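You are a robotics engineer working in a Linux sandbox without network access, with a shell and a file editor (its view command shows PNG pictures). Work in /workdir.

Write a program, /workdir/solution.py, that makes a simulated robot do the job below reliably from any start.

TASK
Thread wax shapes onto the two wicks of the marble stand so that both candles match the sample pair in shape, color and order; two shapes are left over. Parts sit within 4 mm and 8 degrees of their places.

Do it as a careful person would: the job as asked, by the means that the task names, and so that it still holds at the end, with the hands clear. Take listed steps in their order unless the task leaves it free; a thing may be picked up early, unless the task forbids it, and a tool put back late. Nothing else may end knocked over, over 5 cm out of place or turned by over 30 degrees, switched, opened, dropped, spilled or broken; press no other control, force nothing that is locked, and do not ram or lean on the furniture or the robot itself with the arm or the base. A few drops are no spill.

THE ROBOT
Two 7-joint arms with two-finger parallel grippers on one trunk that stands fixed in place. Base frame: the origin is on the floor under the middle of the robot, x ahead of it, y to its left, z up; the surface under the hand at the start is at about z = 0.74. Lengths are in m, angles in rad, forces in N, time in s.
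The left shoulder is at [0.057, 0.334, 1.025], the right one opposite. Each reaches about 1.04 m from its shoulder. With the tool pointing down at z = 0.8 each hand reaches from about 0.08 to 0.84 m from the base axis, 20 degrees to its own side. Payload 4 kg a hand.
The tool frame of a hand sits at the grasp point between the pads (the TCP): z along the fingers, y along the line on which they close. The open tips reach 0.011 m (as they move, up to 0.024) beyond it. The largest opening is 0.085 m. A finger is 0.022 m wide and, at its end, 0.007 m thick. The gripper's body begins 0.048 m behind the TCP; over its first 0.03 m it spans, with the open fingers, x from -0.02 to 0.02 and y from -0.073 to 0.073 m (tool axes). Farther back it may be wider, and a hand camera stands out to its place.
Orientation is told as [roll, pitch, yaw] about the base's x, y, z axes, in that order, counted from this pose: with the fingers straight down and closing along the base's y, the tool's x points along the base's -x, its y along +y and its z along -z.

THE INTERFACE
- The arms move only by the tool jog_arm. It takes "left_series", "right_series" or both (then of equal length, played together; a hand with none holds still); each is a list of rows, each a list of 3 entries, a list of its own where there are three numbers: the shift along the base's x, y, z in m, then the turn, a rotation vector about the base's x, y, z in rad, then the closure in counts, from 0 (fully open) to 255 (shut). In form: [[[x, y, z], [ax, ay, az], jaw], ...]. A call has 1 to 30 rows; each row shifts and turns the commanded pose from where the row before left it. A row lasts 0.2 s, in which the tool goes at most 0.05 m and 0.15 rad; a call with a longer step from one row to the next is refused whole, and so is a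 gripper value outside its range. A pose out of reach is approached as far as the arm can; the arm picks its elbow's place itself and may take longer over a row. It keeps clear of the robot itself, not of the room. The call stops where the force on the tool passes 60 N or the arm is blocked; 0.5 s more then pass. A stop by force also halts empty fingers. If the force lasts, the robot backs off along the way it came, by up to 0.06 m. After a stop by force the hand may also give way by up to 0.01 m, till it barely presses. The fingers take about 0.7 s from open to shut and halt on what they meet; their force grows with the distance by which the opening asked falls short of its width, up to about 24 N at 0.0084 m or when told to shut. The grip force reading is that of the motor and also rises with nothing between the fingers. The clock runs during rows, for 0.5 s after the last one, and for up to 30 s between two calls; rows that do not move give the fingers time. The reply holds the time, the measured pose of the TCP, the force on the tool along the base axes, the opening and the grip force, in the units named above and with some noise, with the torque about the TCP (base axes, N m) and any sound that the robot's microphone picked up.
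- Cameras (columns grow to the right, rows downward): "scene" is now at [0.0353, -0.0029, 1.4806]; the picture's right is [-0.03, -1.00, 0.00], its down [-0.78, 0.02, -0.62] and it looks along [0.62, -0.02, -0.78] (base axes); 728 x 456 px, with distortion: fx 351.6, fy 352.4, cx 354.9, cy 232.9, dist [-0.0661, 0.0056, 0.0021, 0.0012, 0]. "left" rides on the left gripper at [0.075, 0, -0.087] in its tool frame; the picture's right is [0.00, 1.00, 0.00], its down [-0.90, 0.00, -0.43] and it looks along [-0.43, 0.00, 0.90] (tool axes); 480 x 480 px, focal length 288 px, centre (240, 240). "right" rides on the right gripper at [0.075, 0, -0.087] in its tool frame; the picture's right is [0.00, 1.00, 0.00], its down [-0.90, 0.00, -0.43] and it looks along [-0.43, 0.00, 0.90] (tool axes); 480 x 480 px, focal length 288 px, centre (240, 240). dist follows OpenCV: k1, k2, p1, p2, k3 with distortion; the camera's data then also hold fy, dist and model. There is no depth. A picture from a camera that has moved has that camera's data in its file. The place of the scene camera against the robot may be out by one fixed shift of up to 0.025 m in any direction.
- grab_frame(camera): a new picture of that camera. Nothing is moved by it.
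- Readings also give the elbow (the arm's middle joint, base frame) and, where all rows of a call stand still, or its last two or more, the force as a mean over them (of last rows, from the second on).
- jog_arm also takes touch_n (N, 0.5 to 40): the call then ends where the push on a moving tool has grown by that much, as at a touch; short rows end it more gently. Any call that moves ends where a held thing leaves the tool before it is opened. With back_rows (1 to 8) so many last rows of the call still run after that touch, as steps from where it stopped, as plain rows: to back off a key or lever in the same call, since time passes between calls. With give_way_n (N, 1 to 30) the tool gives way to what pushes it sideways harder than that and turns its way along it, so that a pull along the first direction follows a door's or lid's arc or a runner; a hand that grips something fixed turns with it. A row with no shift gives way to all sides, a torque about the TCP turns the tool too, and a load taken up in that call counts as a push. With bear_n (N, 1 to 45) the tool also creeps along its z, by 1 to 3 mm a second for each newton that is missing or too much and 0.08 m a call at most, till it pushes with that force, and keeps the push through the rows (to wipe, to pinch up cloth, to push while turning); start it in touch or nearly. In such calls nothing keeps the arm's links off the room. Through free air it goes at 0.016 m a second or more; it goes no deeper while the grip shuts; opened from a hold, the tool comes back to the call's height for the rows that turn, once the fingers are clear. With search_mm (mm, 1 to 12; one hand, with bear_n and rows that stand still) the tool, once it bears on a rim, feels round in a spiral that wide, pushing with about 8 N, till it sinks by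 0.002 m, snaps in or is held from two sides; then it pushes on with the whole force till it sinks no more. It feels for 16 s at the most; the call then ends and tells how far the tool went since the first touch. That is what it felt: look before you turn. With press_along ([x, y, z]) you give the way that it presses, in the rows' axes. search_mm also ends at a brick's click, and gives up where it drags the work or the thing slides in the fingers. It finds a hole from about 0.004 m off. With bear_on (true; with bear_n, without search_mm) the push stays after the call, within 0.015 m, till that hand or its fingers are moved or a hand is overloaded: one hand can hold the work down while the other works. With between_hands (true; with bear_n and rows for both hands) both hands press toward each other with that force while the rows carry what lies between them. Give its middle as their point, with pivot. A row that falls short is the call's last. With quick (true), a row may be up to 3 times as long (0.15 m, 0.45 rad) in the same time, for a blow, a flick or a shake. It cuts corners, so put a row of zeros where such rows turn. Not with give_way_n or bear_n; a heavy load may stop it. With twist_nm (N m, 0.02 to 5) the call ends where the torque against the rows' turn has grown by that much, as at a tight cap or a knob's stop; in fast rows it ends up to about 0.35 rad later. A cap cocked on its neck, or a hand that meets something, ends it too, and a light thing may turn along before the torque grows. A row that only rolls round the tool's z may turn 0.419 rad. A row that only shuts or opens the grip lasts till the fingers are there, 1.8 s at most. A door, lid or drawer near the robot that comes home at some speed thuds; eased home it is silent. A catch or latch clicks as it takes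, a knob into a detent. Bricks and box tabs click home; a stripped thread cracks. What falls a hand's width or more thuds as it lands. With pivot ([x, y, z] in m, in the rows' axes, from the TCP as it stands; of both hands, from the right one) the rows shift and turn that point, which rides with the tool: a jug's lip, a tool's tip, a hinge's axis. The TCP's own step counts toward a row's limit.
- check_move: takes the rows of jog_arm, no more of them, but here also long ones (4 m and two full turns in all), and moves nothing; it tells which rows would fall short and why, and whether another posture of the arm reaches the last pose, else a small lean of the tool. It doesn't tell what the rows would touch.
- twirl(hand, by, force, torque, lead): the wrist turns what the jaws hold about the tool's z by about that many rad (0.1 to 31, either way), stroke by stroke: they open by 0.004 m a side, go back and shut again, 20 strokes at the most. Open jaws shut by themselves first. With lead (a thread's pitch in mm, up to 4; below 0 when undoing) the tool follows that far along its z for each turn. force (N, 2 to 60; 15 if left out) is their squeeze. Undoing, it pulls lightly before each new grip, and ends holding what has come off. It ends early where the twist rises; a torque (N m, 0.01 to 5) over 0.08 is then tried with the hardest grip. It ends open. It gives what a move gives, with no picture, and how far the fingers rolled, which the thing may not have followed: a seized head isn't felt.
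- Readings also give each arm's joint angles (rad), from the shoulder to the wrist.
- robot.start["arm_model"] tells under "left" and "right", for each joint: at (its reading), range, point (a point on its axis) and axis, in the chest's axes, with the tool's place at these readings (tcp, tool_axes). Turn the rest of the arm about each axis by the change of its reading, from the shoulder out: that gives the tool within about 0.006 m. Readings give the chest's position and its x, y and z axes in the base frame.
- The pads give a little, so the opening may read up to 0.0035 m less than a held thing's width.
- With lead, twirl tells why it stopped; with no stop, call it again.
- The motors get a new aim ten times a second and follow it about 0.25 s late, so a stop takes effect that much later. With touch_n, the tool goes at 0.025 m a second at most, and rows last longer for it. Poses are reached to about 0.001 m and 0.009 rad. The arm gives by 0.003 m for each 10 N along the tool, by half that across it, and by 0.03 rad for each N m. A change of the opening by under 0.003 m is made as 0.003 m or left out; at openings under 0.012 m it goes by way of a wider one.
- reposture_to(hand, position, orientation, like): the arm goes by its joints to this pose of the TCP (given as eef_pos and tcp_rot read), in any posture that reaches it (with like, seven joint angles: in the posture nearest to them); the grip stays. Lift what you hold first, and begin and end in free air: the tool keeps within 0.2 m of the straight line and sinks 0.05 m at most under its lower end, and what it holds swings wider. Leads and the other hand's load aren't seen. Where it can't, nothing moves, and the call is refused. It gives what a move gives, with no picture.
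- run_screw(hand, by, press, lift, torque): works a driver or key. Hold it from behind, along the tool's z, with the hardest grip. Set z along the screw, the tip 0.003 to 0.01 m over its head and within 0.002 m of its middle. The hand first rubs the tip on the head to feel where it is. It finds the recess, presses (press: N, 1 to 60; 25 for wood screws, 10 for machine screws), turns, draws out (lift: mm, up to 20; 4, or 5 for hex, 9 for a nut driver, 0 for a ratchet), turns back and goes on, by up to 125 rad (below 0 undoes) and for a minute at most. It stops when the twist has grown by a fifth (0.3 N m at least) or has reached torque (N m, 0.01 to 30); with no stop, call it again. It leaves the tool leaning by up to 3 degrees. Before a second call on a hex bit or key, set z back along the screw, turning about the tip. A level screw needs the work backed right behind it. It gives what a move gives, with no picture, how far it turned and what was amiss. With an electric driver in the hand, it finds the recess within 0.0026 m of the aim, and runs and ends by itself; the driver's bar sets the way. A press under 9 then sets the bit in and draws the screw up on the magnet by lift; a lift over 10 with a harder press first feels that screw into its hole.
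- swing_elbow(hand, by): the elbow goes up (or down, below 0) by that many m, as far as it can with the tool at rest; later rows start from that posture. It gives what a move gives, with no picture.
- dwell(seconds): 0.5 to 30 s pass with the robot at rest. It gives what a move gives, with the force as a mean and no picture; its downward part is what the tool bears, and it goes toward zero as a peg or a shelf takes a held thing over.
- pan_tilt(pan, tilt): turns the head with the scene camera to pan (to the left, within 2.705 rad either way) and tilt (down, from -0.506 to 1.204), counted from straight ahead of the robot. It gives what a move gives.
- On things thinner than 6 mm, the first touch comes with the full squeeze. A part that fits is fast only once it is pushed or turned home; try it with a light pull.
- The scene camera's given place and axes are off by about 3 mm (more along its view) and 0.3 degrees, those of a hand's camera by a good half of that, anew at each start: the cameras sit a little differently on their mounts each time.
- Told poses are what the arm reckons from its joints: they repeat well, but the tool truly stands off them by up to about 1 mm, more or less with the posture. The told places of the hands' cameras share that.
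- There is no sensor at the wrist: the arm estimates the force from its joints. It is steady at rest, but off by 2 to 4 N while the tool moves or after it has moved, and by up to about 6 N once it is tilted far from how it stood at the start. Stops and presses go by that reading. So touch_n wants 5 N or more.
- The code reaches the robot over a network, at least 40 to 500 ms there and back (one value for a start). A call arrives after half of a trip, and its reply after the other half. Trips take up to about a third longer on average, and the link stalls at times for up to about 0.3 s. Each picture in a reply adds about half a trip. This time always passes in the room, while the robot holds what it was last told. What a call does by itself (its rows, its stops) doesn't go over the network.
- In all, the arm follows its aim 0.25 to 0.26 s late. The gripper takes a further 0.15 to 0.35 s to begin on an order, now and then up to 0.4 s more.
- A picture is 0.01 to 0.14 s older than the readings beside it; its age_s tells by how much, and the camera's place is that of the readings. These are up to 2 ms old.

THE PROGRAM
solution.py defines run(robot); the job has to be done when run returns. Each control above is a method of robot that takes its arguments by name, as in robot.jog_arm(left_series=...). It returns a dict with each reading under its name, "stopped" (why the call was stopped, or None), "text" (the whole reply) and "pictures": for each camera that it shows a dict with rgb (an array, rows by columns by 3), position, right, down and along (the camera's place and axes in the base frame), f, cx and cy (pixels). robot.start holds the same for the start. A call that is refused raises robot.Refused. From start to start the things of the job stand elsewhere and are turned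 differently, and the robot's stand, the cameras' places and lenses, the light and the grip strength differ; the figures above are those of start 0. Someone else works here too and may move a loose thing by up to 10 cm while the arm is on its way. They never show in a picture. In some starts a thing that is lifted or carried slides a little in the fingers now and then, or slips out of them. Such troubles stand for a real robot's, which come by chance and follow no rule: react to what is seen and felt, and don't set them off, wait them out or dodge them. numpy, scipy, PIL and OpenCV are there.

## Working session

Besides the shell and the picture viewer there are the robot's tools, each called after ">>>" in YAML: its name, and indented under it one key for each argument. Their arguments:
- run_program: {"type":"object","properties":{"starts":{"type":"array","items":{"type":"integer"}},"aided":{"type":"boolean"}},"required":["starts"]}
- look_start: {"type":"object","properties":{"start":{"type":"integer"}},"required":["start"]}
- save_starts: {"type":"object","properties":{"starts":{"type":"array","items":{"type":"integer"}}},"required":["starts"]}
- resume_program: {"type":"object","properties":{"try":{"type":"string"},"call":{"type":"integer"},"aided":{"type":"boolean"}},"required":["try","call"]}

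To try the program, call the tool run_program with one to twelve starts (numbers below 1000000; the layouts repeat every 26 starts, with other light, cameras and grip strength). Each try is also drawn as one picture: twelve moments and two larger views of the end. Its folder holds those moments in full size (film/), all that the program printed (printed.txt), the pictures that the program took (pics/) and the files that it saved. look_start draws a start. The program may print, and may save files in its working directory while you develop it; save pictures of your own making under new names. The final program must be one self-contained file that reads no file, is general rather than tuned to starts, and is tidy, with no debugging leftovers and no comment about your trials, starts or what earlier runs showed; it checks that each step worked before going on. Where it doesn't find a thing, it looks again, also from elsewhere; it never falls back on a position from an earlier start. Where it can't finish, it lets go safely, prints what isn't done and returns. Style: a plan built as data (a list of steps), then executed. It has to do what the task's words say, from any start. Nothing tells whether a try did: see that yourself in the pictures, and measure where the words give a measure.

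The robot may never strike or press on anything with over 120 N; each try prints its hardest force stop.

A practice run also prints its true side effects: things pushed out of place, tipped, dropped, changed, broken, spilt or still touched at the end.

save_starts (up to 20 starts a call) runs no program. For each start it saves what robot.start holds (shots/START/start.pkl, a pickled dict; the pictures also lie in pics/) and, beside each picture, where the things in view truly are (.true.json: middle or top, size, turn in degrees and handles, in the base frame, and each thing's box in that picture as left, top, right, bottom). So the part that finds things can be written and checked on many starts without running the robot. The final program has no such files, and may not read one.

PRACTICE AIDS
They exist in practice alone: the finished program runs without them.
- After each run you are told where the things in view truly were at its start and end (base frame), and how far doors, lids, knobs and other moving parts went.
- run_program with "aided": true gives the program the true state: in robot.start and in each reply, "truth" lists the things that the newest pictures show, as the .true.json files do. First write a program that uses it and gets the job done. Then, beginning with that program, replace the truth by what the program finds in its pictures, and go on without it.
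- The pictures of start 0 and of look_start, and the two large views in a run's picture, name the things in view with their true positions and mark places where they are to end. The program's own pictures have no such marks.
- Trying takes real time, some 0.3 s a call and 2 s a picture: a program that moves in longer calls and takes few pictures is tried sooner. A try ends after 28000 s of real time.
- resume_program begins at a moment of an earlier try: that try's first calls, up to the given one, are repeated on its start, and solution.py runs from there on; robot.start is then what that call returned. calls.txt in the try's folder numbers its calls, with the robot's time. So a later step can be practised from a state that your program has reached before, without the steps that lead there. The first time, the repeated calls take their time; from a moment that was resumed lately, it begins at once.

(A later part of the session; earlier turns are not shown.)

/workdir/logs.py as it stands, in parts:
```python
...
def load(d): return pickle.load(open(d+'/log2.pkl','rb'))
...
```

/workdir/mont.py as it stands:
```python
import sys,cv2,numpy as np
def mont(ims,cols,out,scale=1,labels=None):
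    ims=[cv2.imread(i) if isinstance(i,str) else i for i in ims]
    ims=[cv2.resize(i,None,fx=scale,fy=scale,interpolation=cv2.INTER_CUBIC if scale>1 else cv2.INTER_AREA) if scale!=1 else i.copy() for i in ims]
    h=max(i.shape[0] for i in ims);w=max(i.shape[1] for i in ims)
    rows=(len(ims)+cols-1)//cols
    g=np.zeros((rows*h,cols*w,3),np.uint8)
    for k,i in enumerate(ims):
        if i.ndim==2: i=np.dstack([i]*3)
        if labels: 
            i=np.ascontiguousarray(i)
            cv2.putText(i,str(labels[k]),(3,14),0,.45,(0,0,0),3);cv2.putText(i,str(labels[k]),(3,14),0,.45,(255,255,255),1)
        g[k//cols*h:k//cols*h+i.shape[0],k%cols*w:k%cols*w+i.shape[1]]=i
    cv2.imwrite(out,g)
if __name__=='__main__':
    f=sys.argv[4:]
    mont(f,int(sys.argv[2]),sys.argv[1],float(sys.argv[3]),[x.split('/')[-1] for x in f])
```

>>> run_program:
  starts: [121,122,123,124,125,126,127,128,129,130,131,132]

```text
start 121: the program ran to its end; ended at 611 s after 369 calls; force stops 0; side effects: none; picture: runs/032_start121/film.png
truly, at the start (base frame, m): marble candle stand middle [0.711, -0.044, 0.819], turned -72.0 degrees; teal wax drum middle [0.511, -0.02, 0.75], turned -170.0 degrees; white wax disc middle [0.725, 0.267, 0.747], turned -98.0 degrees; pink wax ball middle [0.681, -0.325, 0.756], turned 110.0 degrees; yellow wax hexagon middle [0.835, 0.029, 0.748], turned -94.0 degrees; purple wax disc middle [0.554, -0.196, 0.747], turned 33.0 degrees; red wax cone middle [0.754, -0.379, 0.755], turned -168.0 degrees; blue wax hexagon middle [0.497, 0.191, 0.748], turned 7.0 degrees; orange wax cube middle [0.715, 0.168, 0.753], turned 83.0 degrees; green wax ball middle [0.568, 0.101, 0.756], turned -39.0 degrees; white wax cone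 middle [0.711, 0.102, 0.755], turned -14.0 degrees; red wax drum middle [0.571, 0.223, 0.75], turned -29.0 degrees; yellow wax ball middle [0.666, -0.238, 0.756], turned -64.0 degrees
truly, at the end (base frame, m): marble candle stand middle [0.711, -0.044, 0.819], turned -72.0 degrees; teal wax drum middle [0.697, -0.002, 0.772], turned -169.0 degrees; white wax disc middle [0.698, -0.001, 0.788], turned -129.0 degrees; pink wax ball middle [0.698, -0.002, 0.811], turned 139.0 degrees; yellow wax hexagon middle [0.697, -0.002, 0.835], turned -132.0 degrees; purple wax disc middle [0.697, -0.002, 0.849], turned 72.0 degrees; red wax cone middle [0.697, -0.002, 0.871], turned -139.0 degrees; blue wax hexagon middle [0.726, -0.087, 0.77], turned -12.0 degrees; orange wax cube middle [0.726, -0.088, 0.791], turned 107.0 degrees; green wax ball middle [0.726, -0.087, 0.82], turned -58.0 degrees; white wax cone middle [0.726, -0.087, 0.851], turned -23.0 degrees; carousel leaflet middle [0.89, 0.521, 0.873], turned 180.0 degrees; fall candle middle [0.907, -0.64, 0.824], turned -85.0 degrees; yellow wax ball middle [0.666, -0.238, 0.756], turned -64.0 degrees
yellow hexagon on the tall wick: trying again (the fingers didn't get it)
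Both candles match the sample pair.

start 122: the program ran to its end; ended at 570 s after 356 calls; force stops 0; side effects: none; picture: runs/032_start122/film.png
truly, at the start (base frame, m): marble candle stand middle [0.709, 0.015, 0.819], turned -92.0 degrees; teal wax drum middle [0.705, -0.237, 0.75], turned -176.0 degrees; white wax disc middle [0.734, 0.237, 0.747], turned 44.0 degrees; pink wax ball middle [0.46, -0.243, 0.756], turned -100.0 degrees; yellow wax hexagon middle [0.539, -0.154, 0.748], turned 147.0 degrees; purple wax disc middle [0.592, -0.311, 0.747], turned -60.0 degrees; red wax cone middle [0.518, -0.066, 0.755], turned 85.0 degrees; blue wax hexagon middle [0.648, 0.255, 0.748], turned 9.0 degrees; orange wax cube middle [0.612, 0.376, 0.753], turned 98.0 degrees; green wax ball middle [0.787, 0.34, 0.756], turned 3.0 degrees; white wax cone middle [0.604, 0.066, 0.755], turned 144.0 degrees; red wax drum middle [0.521, 0.323, 0.75], turned -29.0 degrees; yellow wax ball middle [0.616, -0.138, 0.756], turned -64.0 degrees
truly, at the end (base frame, m): marble candle stand middle [0.709, 0.015, 0.819], turned -92.0 degrees; teal wax drum middle [0.711, 0.059, 0.772], turned -158.0 degrees; white wax disc middle [0.71, 0.06, 0.788], turned 35.0 degrees; pink wax ball middle [0.711, 0.06, 0.811], turned -59.0 degrees; yellow wax hexagon middle [0.711, 0.059, 0.835], turned 148.0 degrees; purple wax disc middle [0.711, 0.06, 0.849], turned -49.0 degrees; red wax cone middle [0.712, 0.059, 0.871], turned 106.0 degrees; blue wax hexagon middle [0.708, -0.03, 0.77], turned 28.0 degrees; orange wax cube middle [0.709, -0.031, 0.791], turned 89.0 degrees; green wax ball middle [0.709, -0.03, 0.82], turned -26.0 degrees; white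 wax cone middle [0.709, -0.03, 0.851], turned 144.0 degrees; fall candle middle [0.857, -0.54, 0.824], turned -85.0 degrees; carousel leaflet middle [0.84, 0.621, 0.873], turned 180.0 degrees; red wax drum middle [0.521, 0.323, 0.75], turned -29.0 degrees
Both candles match the sample pair.

start 123: the program ran to its end; ended at 565 s after 341 calls; force stops 0; side effects: none; picture: runs/032_start123/film.png
truly, at the start (base frame, m): marble candle stand middle [0.609, 0.017, 0.819], turned 98.0 degrees; teal wax drum middle [0.463, -0.291, 0.75], turned -28.0 degrees; white wax disc middle [0.692, 0.216, 0.747], turned 149.0 degrees; pink wax ball middle [0.751, -0.102, 0.756], turned -95.0 degrees; yellow wax hexagon middle [0.759, -0.257, 0.748], turned -46.0 degrees; purple wax disc middle [0.515, -0.208, 0.747], turned 57.0 degrees; red wax cone middle [0.612, -0.272, 0.755], turned 171.0 degrees; blue wax hexagon middle [0.737, -0.017, 0.748], turned -31.0 degrees; orange wax cube middle [0.833, 0.366, 0.753], turned 28.0 degrees; green wax ball middle [0.485, 0.024, 0.756], turned -66.0 degrees; white wax cone middle [0.5, 0.158, 0.755], turned 81.0 degrees; red wax drum middle [0.521, 0.273, 0.75], turned -29.0 degrees; yellow wax ball middle [0.616, -0.188, 0.756], turned -64.0 degrees; sample candle pair middle [0.88, 0.156, 0.834], turned -99.0 degrees; carousel leaflet middle [0.84, 0.571, 0.873], turned 180.0 degrees; pillar mold leaflet middle [0.911, -0.19, 0.873], turned 90.0 degrees
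truly, at the end (base frame, m): marble candle stand middle [0.609, 0.017, 0.819], turned 98.0 degrees; teal wax drum middle [0.616, -0.027, 0.772], turned 14.0 degrees; white wax disc middle [0.615, -0.027, 0.788], turned 139.0 degrees; pink wax ball middle [0.616, -0.029, 0.811], turned -85.0 degrees; yellow wax hexagon middle [0.616, -0.028, 0.835], turned -22.0 degrees; purple wax disc middle [0.616, -0.027, 0.849], turned 76.0 degrees; red wax cone middle [0.615, -0.027, 0.871], turned -159.0 degrees; blue wax hexagon middle [0.602, 0.062, 0.77], turned -21.0 degrees; orange wax cube middle [0.602, 0.061, 0.791], turned 9.0 degrees; green wax ball middle [0.602, 0.061, 0.82], turned -74.0 degrees; white wax cone middle [0.602, 0.061, 0.851], turned 72.0 degrees; carousel leaflet middle [0.84, 0.571, 0.873], turned 180.0 degrees; fall candle middle [0.857, -0.59, 0.824], turned -85.0 degrees; red wax drum middle [0.521, 0.273, 0.75], turned -29.0 degrees
Both candles match the sample pair.

start 124: the program ran to its end; ended at 774 s after 362 calls; force stops 0; side effects: none; picture: runs/032_start124/film.png
truly, at the start (base frame, m): marble candle stand middle [0.739, -0.099, 0.819], turned 25.0 degrees; teal wax drum middle [0.767, -0.253, 0.75], turned 154.0 degrees; white wax disc middle [0.711, 0.032, 0.747], turned -152.0 degrees; pink wax ball middle [0.719, -0.458, 0.756], turned 154.0 degrees; yellow wax hexagon middle [0.583, -0.209, 0.748], turned -109.0 degrees; purple wax disc middle [0.561, -0.407, 0.747], turned -68.0 degrees; red wax cone middle [0.578, 0.025, 0.755], turned -16.0 degrees; blue wax hexagon middle [0.763, 0.239, 0.748], turned -60.0 degrees; orange wax cube middle [0.681, 0.206, 0.753], turned -9.0 degrees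; green wax ball middle [0.742, 0.12, 0.756], turned 35.0 degrees; white wax cone middle [0.522, -0.07, 0.755], turned -18.0 degrees; red wax drum middle [0.571, 0.223, 0.75], turned -29.0 degrees; yellow wax ball middle [0.666, -0.238, 0.756], turned -64.0 degrees
truly, at the end (base frame, m): marble candle stand middle [0.739, -0.099, 0.819], turned 25.0 degrees; teal wax drum middle [0.698, -0.117, 0.772], turned 168.0 degrees; white wax disc middle [0.698, -0.117, 0.788], turned -172.0 degrees; pink wax ball middle [0.698, -0.118, 0.811], turned -175.0 degrees; yellow wax hexagon middle [0.698, -0.118, 0.835], turned -155.0 degrees; purple wax disc middle [0.697, -0.118, 0.849], turned -66.0 degrees; red wax cone middle [0.699, -0.117, 0.871], turned -27.0 degrees; blue wax hexagon middle [0.78, -0.079, 0.77], turned -96.0 degrees; orange wax cube middle [0.781, -0.079, 0.791], turned 25.0 degrees; green wax ball middle [0.78, -0.079, 0.82], turned 14.0 degrees; white wax cone middle [0.78, -0.079, 0.851], turned -9.0 degrees; carousel leaflet middle [0.89, 0.521, 0.873], turned 180.0 degrees; fall candle middle [0.907, -0.64, 0.824], turned -85.0 degrees; yellow wax ball middle [0.666, -0.238, 0.756], turned -64.0 degrees
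Both candles match the sample pair.

start 125: the program ran to its end; ended at 660 s after 402 calls; force stops 0; side effects: none; picture: runs/032_start125/film.png
truly, at the start (base frame, m): marble candle stand middle [0.522, -0.034, 0.819], turned -52.0 degrees; teal wax drum middle [0.762, -0.137, 0.75], turned 102.0 degrees; white wax disc middle [0.513, 0.13, 0.747], turned 74.0 degrees; yellow wax hexagon middle [0.689, 0.028, 0.748], turned 9.0 degrees; purple wax disc middle [0.493, -0.236, 0.747], turned -18.0 degrees; red wax cone middle [0.719, -0.283, 0.755], turned 89.0 degrees; blue wax hexagon middle [0.736, 0.143, 0.748], turned -45.0 degrees; orange wax cube middle [0.712, 0.318, 0.753], turned -177.0 degrees; green wax ball middle [0.731, -0.038, 0.756], turned 93.0 degrees; white wax cone middle [0.61, -0.17, 0.755], turned 94.0 degrees; red wax drum middle [0.521, 0.223, 0.75], turned -29.0 degrees; yellow wax ball middle [0.616, -0.238, 0.756], turned -64.0 degrees; sample candle pair middle [0.879, 0.171, 0.834], turned -113.0 degrees
truly, at the end (base frame, m): marble candle stand middle [0.522, -0.034, 0.819], turned -52.0 degrees; teal wax drum middle [0.495, 0.001, 0.772], turned 133.0 degrees; white wax disc middle [0.494, 0.002, 0.788], turned 24.0 degrees; pink wax ball middle [0.494, 0.001, 0.811], turned -40.0 degrees; yellow wax hexagon middle [0.494, 0.002, 0.835], turned 7.0 degrees; purple wax disc middle [0.495, 0.002, 0.849], turned -7.0 degrees; red wax cone middle [0.494, 0.002, 0.871], turned 129.0 degrees; blue wax hexagon middle [0.551, -0.07, 0.77], turned -52.0 degrees; orange wax cube middle [0.55, -0.07, 0.791], turned 128.0 degrees; green wax ball middle [0.549, -0.07, 0.82], turned 92.0 degrees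; white wax cone middle [0.549, -0.07, 0.851], turned 124.0 degrees; carousel leaflet middle [0.84, 0.521, 0.873], turned 180.0 degrees; fall candle middle [0.857, -0.64, 0.824], turned -85.0 degrees; yellow wax ball middle [0.616, -0.238, 0.756], turned -64.0 degrees
orange cube on the short wick: trying again (it isn't as it was)
Both candles match the sample pair.

start 126: the program ran to its end; ended at 698 s after 426 calls; force stops 0; side effects: none; picture: runs/032_start126/film.png
truly, at the start (base frame, m): marble candle stand middle [0.639, 0.063, 0.819], turned 177.0 degrees; teal wax drum middle [0.759, -0.092, 0.75], turned 105.0 degrees; white wax disc middle [0.496, 0.122, 0.747], turned 154.0 degrees; pink wax ball middle [0.661, -0.363, 0.756], turned 20.0 degrees; yellow wax hexagon middle [0.742, -0.333, 0.748], turned -132.0 degrees; purple wax disc middle [0.475, -0.244, 0.747], turned 122.0 degrees; red wax cone middle [0.627, -0.042, 0.755], turned -42.0 degrees; blue wax hexagon middle [0.462, 0.007, 0.748], turned -178.0 degrees; orange wax cube middle [0.684, 0.177, 0.753], turned -41.0 degrees; green wax ball middle [0.695, -0.043, 0.756], turned 89.0 degrees; white wax cone middle [0.685, 0.287, 0.755], turned 51.0 degrees; red wax drum middle [0.521, 0.223, 0.75], turned -29.0 degrees; yellow wax ball middle [0.616, -0.238, 0.756], turned -64.0 degrees
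truly, at the end (base frame, m): marble candle stand middle [0.639, 0.063, 0.819], turned 177.0 degrees; teal wax drum middle [0.685, 0.061, 0.772], turned 126.0 degrees; white wax disc middle [0.683, 0.061, 0.788], turned 132.0 degrees; pink wax ball middle [0.685, 0.061, 0.811], turned 43.0 degrees; yellow wax hexagon middle [0.684, 0.061, 0.835], turned -122.0 degrees; purple wax disc middle [0.684, 0.062, 0.849], turned 151.0 degrees; red wax cone middle [0.684, 0.06, 0.871], turned -43.0 degrees; blue wax hexagon middle [0.594, 0.064, 0.77], turned 177.0 degrees; orange wax cube middle [0.594, 0.064, 0.791], turned -92.0 degrees; green wax ball middle [0.594, 0.064, 0.82], turned 114.0 degrees; white wax cone middle [0.595, 0.066, 0.851], turned 21.0 degrees; carousel leaflet middle [0.84, 0.521, 0.873], turned 180.0 degrees; fall candle middle [0.857, -0.64, 0.824], turned -85.0 degrees; yellow wax ball middle [0.616, -0.238, 0.756], turned -64.0 degrees
teal drum on the tall wick: trying again (stopped in row 4 (right hand): the held thing left the tool; the commanded pose is now the measured one)
teal drum on the tall wick: trying again (it isn't as it was)
pink ball on the tall wick: trying again (stopped in row 4 (right hand): the held thing left the tool; the commanded pose is now the measured one)
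Both candles match the sample pair.

start 127: the program ran to its end; ended at 717 s after 376 calls; force stops 0; side effects: none; picture: runs/032_start127/film.png
truly, at the start (base frame, m): marble candle stand middle [0.573, 0.13, 0.819], turned 88.0 degrees; teal wax drum middle [0.729, -0.15, 0.75], turned 105.0 degrees; white wax disc middle [0.696, 0.121, 0.747], turned -48.0 degrees; pink wax ball middle [0.612, -0.249, 0.756], turned 47.0 degrees; yellow wax hexagon middle [0.482, -0.077, 0.748], turned -42.0 degrees; purple wax disc middle [0.484, -0.254, 0.747], turned 115.0 degrees; red wax cone middle [0.689, -0.353, 0.755], turned 67.0 degrees; blue wax hexagon middle [0.758, 0.028, 0.748], turned 104.0 degrees; orange wax cube middle [0.665, 0.307, 0.753], turned -55.0 degrees; green wax ball middle [0.773, 0.392, 0.756], turned -100.0 degrees; white wax cone middle [0.673, 0.029, 0.755], turned 139.0 degrees; yellow wax ball middle [0.616, -0.138, 0.756], turned -64.0 degrees; red wax drum middle [0.521, 0.323, 0.75], turned -29.0 degrees
truly, at the end (base frame, m): marble candle stand middle [0.573, 0.13, 0.819], turned 88.0 degrees; teal wax drum middle [0.571, 0.085, 0.772], turned 136.0 degrees; white wax disc middle [0.572, 0.085, 0.788], turned -59.0 degrees; pink wax ball middle [0.572, 0.085, 0.811], turned 75.0 degrees; yellow wax hexagon middle [0.572, 0.085, 0.835], turned 29.0 degrees; purple wax disc middle [0.572, 0.086, 0.849], turned 137.0 degrees; red wax cone middle [0.571, 0.086, 0.871], turned 107.0 degrees; blue wax hexagon middle [0.575, 0.176, 0.77], turned 88.0 degrees; orange wax cube middle [0.575, 0.175, 0.791], turned -92.0 degrees; green wax ball middle [0.574, 0.176, 0.82], turned -131.0 degrees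; white wax cone middle [0.574, 0.175, 0.851], turned 150.0 degrees; fall candle middle [0.857, -0.54, 0.824], turned -85.0 degrees; carousel leaflet middle [0.84, 0.621, 0.873], turned 180.0 degrees; red wax drum middle [0.521, 0.323, 0.75], turned -29.0 degrees
Both candles match the sample pair.

start 128: the program ran to its end; ended at 623 s after 371 calls; force stops 0; side effects: none; picture: runs/032_start128/film.png
truly, at the start (base frame, m): marble candle stand middle [0.682, -0.027, 0.819], turned 82.0 degrees; teal wax drum middle [0.569, -0.136, 0.75], turned -17.0 degrees; white wax disc middle [0.655, 0.15, 0.747], turned 54.0 degrees; pink wax ball middle [0.54, -0.341, 0.756], turned -89.0 degrees; yellow wax hexagon middle [0.765, -0.318, 0.748], turned 78.0 degrees; purple wax disc middle [0.533, -0.217, 0.747], turned -151.0 degrees; red wax cone middle [0.497, 0.005, 0.755], turned 132.0 degrees; blue wax hexagon middle [0.659, 0.289, 0.748], turned -46.0 degrees; orange wax cube middle [0.84, 0.073, 0.753], turned -84.0 degrees; green wax ball middle [0.838, 0.221, 0.756], turned -177.0 degrees; white wax cone middle [0.582, 0.036, 0.755], turned -125.0 degrees; red wax drum middle [0.571, 0.223, 0.75], turned -29.0 degrees; yellow wax ball middle [0.666, -0.238, 0.756], turned -64.0 degrees
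truly, at the end (base frame, m): marble candle stand middle [0.682, -0.027, 0.819], turned 82.0 degrees; teal wax drum middle [0.676, -0.072, 0.772], turned -15.0 degrees; white wax disc middle [0.676, -0.072, 0.788], turned 44.0 degrees; pink wax ball middle [0.677, -0.071, 0.811], turned -30.0 degrees; yellow wax hexagon middle [0.676, -0.071, 0.835], turned 142.0 degrees; purple wax disc middle [0.677, -0.071, 0.849], turned 180.0 degrees; red wax cone middle [0.677, -0.072, 0.871], turned 112.0 degrees; blue wax hexagon middle [0.688, 0.018, 0.77], turned -37.0 degrees; orange wax cube middle [0.688, 0.018, 0.791], turned -97.0 degrees; green wax ball middle [0.688, 0.017, 0.82], turned 161.0 degrees; white wax cone middle [0.689, 0.017, 0.851], turned -134.0 degrees; carousel leaflet middle [0.89, 0.521, 0.873], turned 180.0 degrees; fall candle middle [0.907, -0.64, 0.824], turned -85.0 degrees; yellow wax ball middle [0.666, -0.238, 0.756], turned -64.0 degrees
Both candles match the sample pair.

start 129: the program ran to its end; ended at 673 s after 397 calls; force stops 0; side effects: none; picture: runs/032_start129/film.png
truly, at the start (base frame, m): marble candle stand middle [0.667, 0.002, 0.819], turned 158.0 degrees; teal wax drum middle [0.468, -0.297, 0.75], turned 175.0 degrees; white wax disc middle [0.793, 0.123, 0.747], turned 166.0 degrees; pink wax ball middle [0.708, -0.373, 0.756], turned 123.0 degrees; yellow wax hexagon middle [0.622, -0.326, 0.748], turned 169.0 degrees; purple wax disc middle [0.506, -0.215, 0.747], turned 156.0 degrees; red wax cone middle [0.68, -0.13, 0.755], turned -128.0 degrees; blue wax hexagon middle [0.505, 0.05, 0.748], turned -113.0 degrees; orange wax cube middle [0.641, 0.199, 0.753], turned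 147.0 degrees; green wax ball middle [0.661, 0.303, 0.756], turned -6.0 degrees; white wax cone middle [0.493, -0.142, 0.755], turned -166.0 degrees; yellow wax ball middle [0.616, -0.238, 0.756], turned -64.0 degrees; red wax drum middle [0.521, 0.223, 0.75], turned -29.0 degrees; pillar mold leaflet middle [0.911, -0.24, 0.873], turned 90.0 degrees
truly, at the end (base frame, m): marble candle stand middle [0.667, 0.002, 0.819], turned 158.0 degrees; teal wax drum middle [0.708, -0.014, 0.772], turned 170.0 degrees; white wax disc middle [0.709, -0.015, 0.788], turned -175.0 degrees; pink wax ball middle [0.708, -0.015, 0.811], turned 163.0 degrees; yellow wax hexagon middle [0.709, -0.014, 0.835], turned 158.0 degrees; purple wax disc middle [0.709, -0.015, 0.849], turned -179.0 degrees; red wax cone middle [0.708, -0.014, 0.871], turned -118.0 degrees; blue wax hexagon middle [0.625, 0.019, 0.77], turned -142.0 degrees; orange wax cube middle [0.625, 0.019, 0.791], turned 67.0 degrees; green wax ball middle [0.625, 0.018, 0.82], turned -38.0 degrees; white wax cone middle [0.624, 0.019, 0.851], turned -148.0 degrees; carousel leaflet middle [0.84, 0.521, 0.873], turned 180.0 degrees; fall candle middle [0.857, -0.64, 0.824], turned -85.0 degrees; yellow wax ball middle [0.616, -0.238, 0.756], turned -64.0 degrees
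teal drum on the tall wick: trying again (the fingers didn't get it)
white disc on the tall wick: trying again (stopped in row 4 (left hand): the held thing left the tool; the commanded pose is now the measured one)
Both candles match the sample pair.

start 130: the program ran to its end; ended at 586 s after 347 calls; force stops 0; side effects: none; picture: runs/032_start130/film.png
truly, at the start (base frame, m): marble candle stand middle [0.634, 0.123, 0.819], turned -61.0 degrees; teal wax drum middle [0.672, -0.341, 0.75], turned -27.0 degrees; white wax disc middle [0.771, 0.177, 0.747], turned 179.0 degrees; pink wax ball middle [0.747, -0.05, 0.756], turned 2.0 degrees; yellow wax hexagon middle [0.765, -0.245, 0.748], turned 175.0 degrees; purple wax disc middle [0.528, -0.381, 0.747], turned -20.0 degrees; red wax cone middle [0.469, 0.014, 0.755], turned -78.0 degrees; blue wax hexagon middle [0.588, -0.1, 0.748], turned 143.0 degrees; orange wax cube middle [0.662, 0.347, 0.753], turned -21.0 degrees; green wax ball middle [0.748, 0.398, 0.756], turned -165.0 degrees; white wax cone middle [0.5, 0.186, 0.755], turned 33.0 degrees; yellow wax ball middle [0.616, -0.188, 0.756], turned -64.0 degrees; red wax drum middle [0.521, 0.273, 0.75], turned -29.0 degrees; pillar mold leaflet middle [0.911, -0.19, 0.873], turned 90.0 degrees
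truly, at the end (base frame, m): marble candle stand middle [0.634, 0.123, 0.819], turned -61.0 degrees; teal wax drum middle [0.611, 0.163, 0.772], turned 10.0 degrees; white wax disc middle [0.612, 0.164, 0.788], turned 178.0 degrees; pink wax ball middle [0.611, 0.163, 0.811], turned 22.0 degrees; yellow wax hexagon middle [0.612, 0.163, 0.835], turned 179.0 degrees; purple wax disc middle [0.611, 0.163, 0.849], turned 70.0 degrees; red wax cone middle [0.611, 0.164, 0.871], turned -67.0 degrees; blue wax hexagon middle [0.655, 0.085, 0.77], turned -180.0 degrees; orange wax cube middle [0.656, 0.085, 0.791], turned -61.0 degrees; green wax ball middle [0.655, 0.084, 0.82], turned -175.0 degrees; white wax cone middle [0.655, 0.085, 0.851], turned 15.0 degrees; carousel leaflet middle [0.84, 0.571, 0.873], turned 180.0 degrees; fall candle middle [0.857, -0.59, 0.824], turned -85.0 degrees; red wax drum middle [0.521, 0.273, 0.75], turned -29.0 degrees
Both candles match the sample pair.

start 131: the program ran to its end; ended at 721 s after 387 calls; force stops 0; side effects: none; picture: runs/032_start131/film.png
truly, at the start (base frame, m): marble candle stand middle [0.659, -0.048, 0.819], turned -45.0 degrees; teal wax drum middle [0.603, 0.128, 0.75], turned 74.0 degrees; white wax disc middle [0.752, 0.244, 0.747], turned 147.0 degrees; pink wax ball middle [0.751, -0.357, 0.756], turned -159.0 degrees; yellow wax hexagon middle [0.469, -0.351, 0.748], turned -32.0 degrees; purple wax disc middle [0.609, -0.269, 0.747], turned -135.0 degrees; red wax cone middle [0.493, -0.204, 0.755], turned -124.0 degrees; blue wax hexagon middle [0.61, 0.207, 0.748], turned 62.0 degrees; orange wax cube middle [0.81, 0.349, 0.753], turned -144.0 degrees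; green wax ball middle [0.572, 0.353, 0.756], turned 32.0 degrees; white wax cone middle [0.468, 0.154, 0.755], turned 115.0 degrees; red wax drum middle [0.521, 0.273, 0.75], turned -29.0 degrees; yellow wax ball middle [0.616, -0.188, 0.756], turned -64.0 degrees
truly, at the end (base frame, m): marble candle stand middle [0.659, -0.048, 0.819], turned -45.0 degrees; teal wax drum middle [0.626, -0.016, 0.772], turned 66.0 degrees; white wax disc middle [0.626, -0.016, 0.788], turned 127.0 degrees; pink wax ball middle [0.626, -0.017, 0.811], turned -130.0 degrees; yellow wax hexagon middle [0.626, -0.016, 0.835], turned 16.0 degrees; purple wax disc middle [0.627, -0.017, 0.849], turned -105.0 degrees; red wax cone middle [0.626, -0.016, 0.871], turned -108.0 degrees; blue wax hexagon middle [0.69, -0.081, 0.77], turned 75.0 degrees; orange wax cube middle [0.691, -0.081, 0.791], turned -136.0 degrees; green wax ball middle [0.691, -0.08, 0.82], turned 23.0 degrees; white wax cone middle [0.69, -0.08, 0.851], turned 86.0 degrees; carousel leaflet middle [0.84, 0.571, 0.873], turned 180.0 degrees; fall candle middle [0.857, -0.59, 0.824], turned -85.0 degrees; red wax drum middle [0.521, 0.273, 0.75], turned -29.0 degrees
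orange cube on the short wick: trying again (it has slid in the fingers)
Both candles match the sample pair.

start 132: the program ran to its end; ended at 659 s after 359 calls; force stops 0; side effects: none; picture: runs/032_start132/film.png
truly, at the start (base frame, m): marble candle stand middle [0.582, 0.031, 0.819], turned -1.0 degrees; teal wax drum middle [0.75, -0.042, 0.75], turned -103.0 degrees; white wax disc middle [0.648, 0.168, 0.747], turned 93.0 degrees; pink wax ball middle [0.626, -0.336, 0.756], turned -117.0 degrees; yellow wax hexagon middle [0.526, -0.213, 0.748], turned -153.0 degrees; purple wax disc middle [0.494, -0.118, 0.747], turned 29.0 degrees; red wax cone middle [0.746, -0.2, 0.755], turned -49.0 degrees; blue wax hexagon middle [0.553, 0.35, 0.748], turned -3.0 degrees; orange wax cube middle [0.725, 0.252, 0.753], turned 97.0 degrees; green wax ball middle [0.779, 0.184, 0.756], turned -7.0 degrees; white wax cone middle [0.495, 0.165, 0.755], turned -36.0 degrees; yellow wax ball middle [0.616, -0.188, 0.756], turned -64.0 degrees; red wax drum middle [0.521, 0.273, 0.75], turned -29.0 degrees; pillar mold leaflet middle [0.911, -0.19, 0.873], turned 90.0 degrees
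truly, at the end (base frame, m): marble candle stand middle [0.581, 0.031, 0.819], turned -1.0 degrees; teal wax drum middle [0.537, 0.031, 0.772], turned -84.0 degrees; white wax disc middle [0.536, 0.031, 0.788], turned 73.0 degrees; pink wax ball middle [0.537, 0.031, 0.811], turned -77.0 degrees; yellow wax hexagon middle [0.537, 0.031, 0.835], turned 179.0 degrees; purple wax disc middle [0.537, 0.032, 0.849], turned 49.0 degrees; red wax cone middle [0.536, 0.031, 0.871], turned -19.0 degrees; blue wax hexagon middle [0.626, 0.03, 0.77], turned -61.0 degrees; orange wax cube middle [0.627, 0.031, 0.791], turned -180.0 degrees; green wax ball middle [0.626, 0.031, 0.82], turned -67.0 degrees; white wax cone middle [0.626, 0.03, 0.851], turned -56.0 degrees; carousel leaflet middle [0.84, 0.571, 0.873], turned 180.0 degrees; fall candle middle [0.857, -0.59, 0.824], turned -85.0 degrees; red wax drum middle [0.521, 0.273, 0.75], turned -29.0 degrees
Both candles match the sample pair.
```

```bash
cd /workdir && cmp solution.py runs/032_start132/solution.py && cmp solution.py runs/030_start107/solution.py && echo same; grep -n "#" solution.py | grep -v -- "-----" | cut -c1-130 | head -40; cat runs/03[012]_start*/printed.txt | sed 's/.*trying again//' | sed 's/row [0-9]* ([a-z]* hand)//' | sort | uniq -c; ls runs/032_start121/pics | head -4; sed -n 60,66p runs/032_start121/calls.txt | cut -c1-220
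```

```text
same
22:ZONE = ((0.38, 1.08), (-0.64, 0.68))  # x and y range of the table that is searched
62:    profile: tuple  # (radius, height) from the foot up
64:    rests: tuple = (np.pi / 2,)  # the angles by which it can lie tipped over
103:BORE, COUNTERSINK = 0.0023, 0.0038  # radii
105:SLAB = (0.18, 0.085, 0.022)   # the marble stand
106:BLOCK = (0.186, 0.088, 0.05)  # the base of the sample pair
107:WICK_OFFSET = 0.045           # from the middle of either, along its length
124:    position: np.ndarray  # the middle of its foot, were it upright
126:    lean: np.ndarray = field(default_factory=lambda: np.zeros(3))  # a turn about its middle
174:    stacks: tuple = field(default_factory=lambda: ([], []))  # (colour, form, yaw against the base)
219:# Shades of each colour against the table's wood: log red/green, log green/blue, log brightness.
237:FULL = 248  # above this a channel counts as overexposed
392:SWEEP = np.linspace(-0.018, 0.018, 181)  # the offsets at which a wick is looked for
394:GLARE = {"red": ("pink",), "orange": ("brown",), "teal": ("green",)}  # how else a colour may show
563:    hangs = seen.bottom > shape.bottom + 0.012  # less than that can't be told from above
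720:CAMERA = np.array([0.075, 0.0, -0.087])  # in the tool frame
721:WRIST = 0.3095          # behind the TCP
723:PLAY = 0.016            # by which the jaws open wider than a shape
724:SQUEEZE = 0.005         # by which they are told to shut further
725:TILT = np.radians(38)   # puts the hand's camera straight above the lowest corner of the fingers
726:AHEAD = 0.005           # of the TCP lies that corner, and with it the bore of a held shape
727:HOLD = 0.0265           # height of the TCP over the foot of a held shape
728:CARRY = TABLE + 0.07    # heights of the TCP: with a shape, low over the other shapes,
729:SIGHT = TABLE + 0.21    # with a shape, above the wicks,
730:CRUISE = TABLE + 0.23   # empty,
731:SURVEY = TABLE + 0.32   # and above all that is on the table
891:        self.camera_error = np.zeros(3)  # in the tool frame
996:DETOUR = 10  # the cost of putting a shape down to take it anew
1065:    obstacles: list = field(default_factory=list)  # as columns
1066:    loose: dict = field(default_factory=dict)   # shapes by their kinds
1067:    places: list = field(default_factory=list)  # where shapes stood at first
1068:    failed: list = field(default_factory=list)  # grips that led to a setback
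1069:    missed: list = field(default_factory=list)  # (side, shape) where a close look didn't show it
1106:        if step.form.sides:  # it would turn if it slid far down the wick by itself
1179:# Rounds of places (x, y toward a hand's own side) from which the table is looked at.
1191:        self.grip = None  # the last one made
1192:        self.met = {}     # for each step whose shape is on its wick, whether it was seen to sit right
1276:            self.scene.obstacles.append((*last.position[:2], SLAB[0], last.tip(1)[2]))  # wherever it may be
      2  (it has slid in the fingers)
      1  (it has to be put down and taken anew)
      7  (it isn't as it was)
      5  (stopped in : the held thing left the tool; the commanded pose is now the measured one)
      2  (the fingers didn't get it)
     26 Both candles match the sample pair.
000_left.json
000_left.png
000_right.json
000_right.png
60 134.2 s jog_arm
61 136.4 s jog_arm
62 136.6 s grab_frame
63 137.2 s check_move
64 139.6 s jog_arm
65 139.8 s grab_frame
66 140.8 s check_move
```

```bash
cd /workdir && cat > t_retry.py <<'E'
import glob,json,cv2,numpy as np
from mont import mont
ims=[];tx=[]
for r in '030_start108 031_start116 031_start117 031_start118 031_start119 032_start125 032_start126 032_start121 032_start129'.split():
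    F=[f for f in sorted(glob.glob(f'runs/{r}/pics/*.json')) if 'scene' not in f and 'true' not in f]
    z=[json.load(open(f))['position'][2] for f in F]
    for i in range(1,len(F)-2):
        if .915<z[i]<.95 and z[i+1]>.95:
            for j in ((i-1,i) if r[-3:] not in('121','129') else (i,i+1)):
                ims.append(cv2.imread(F[j][:-4]+'png'));tx.append(r[-3:]+' '+F[j].split('/')[-1][:3]+(' close' if j==i else ' before' if j<i else ' after'))
mont(ims,6,'v/a.png',.55,tx)
E
python t_retry.py
```

```text
(no output)
```

View /workdir/v/a.png

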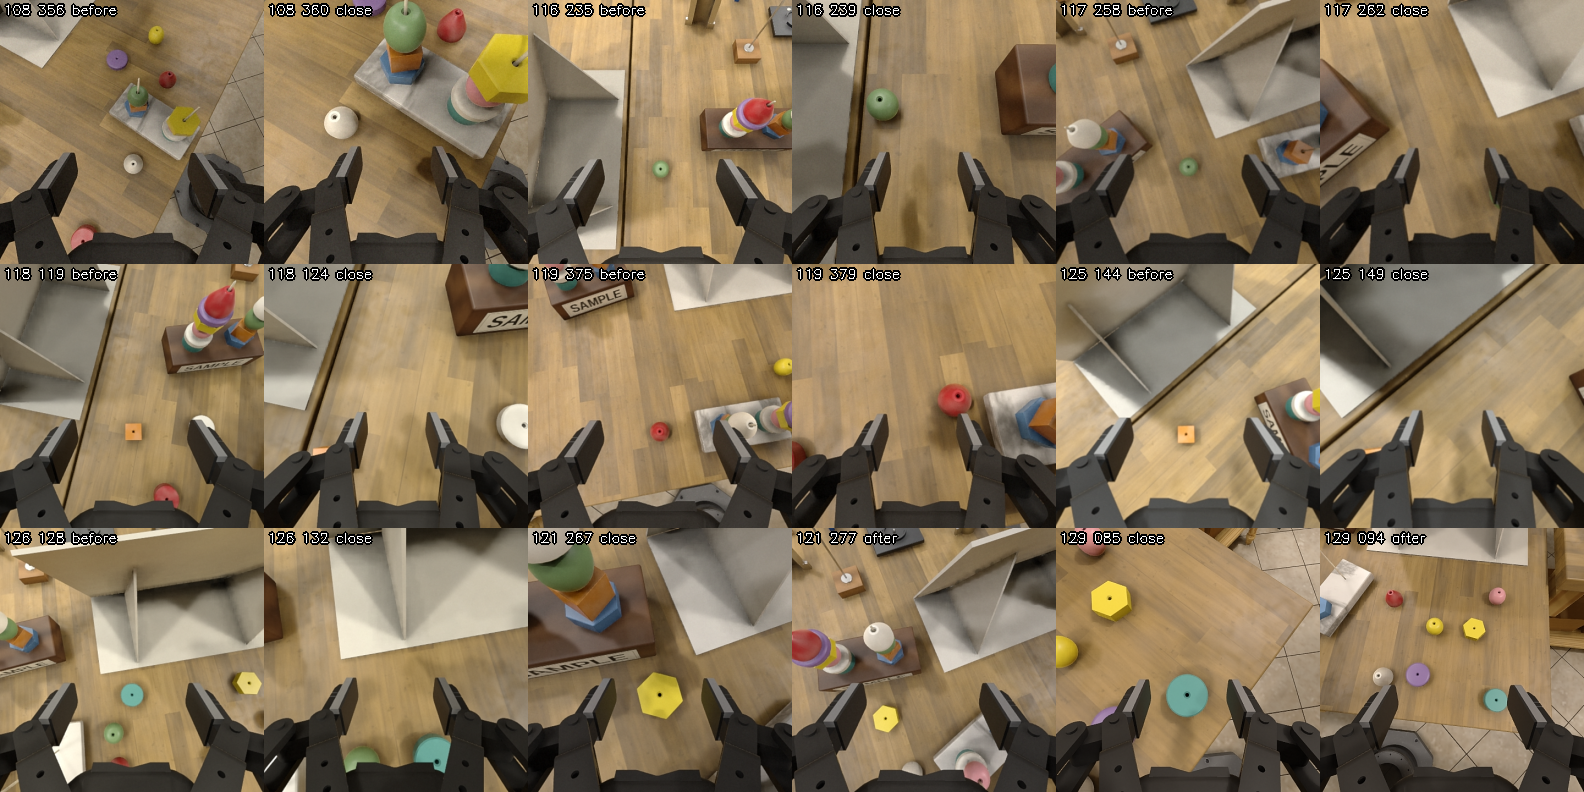

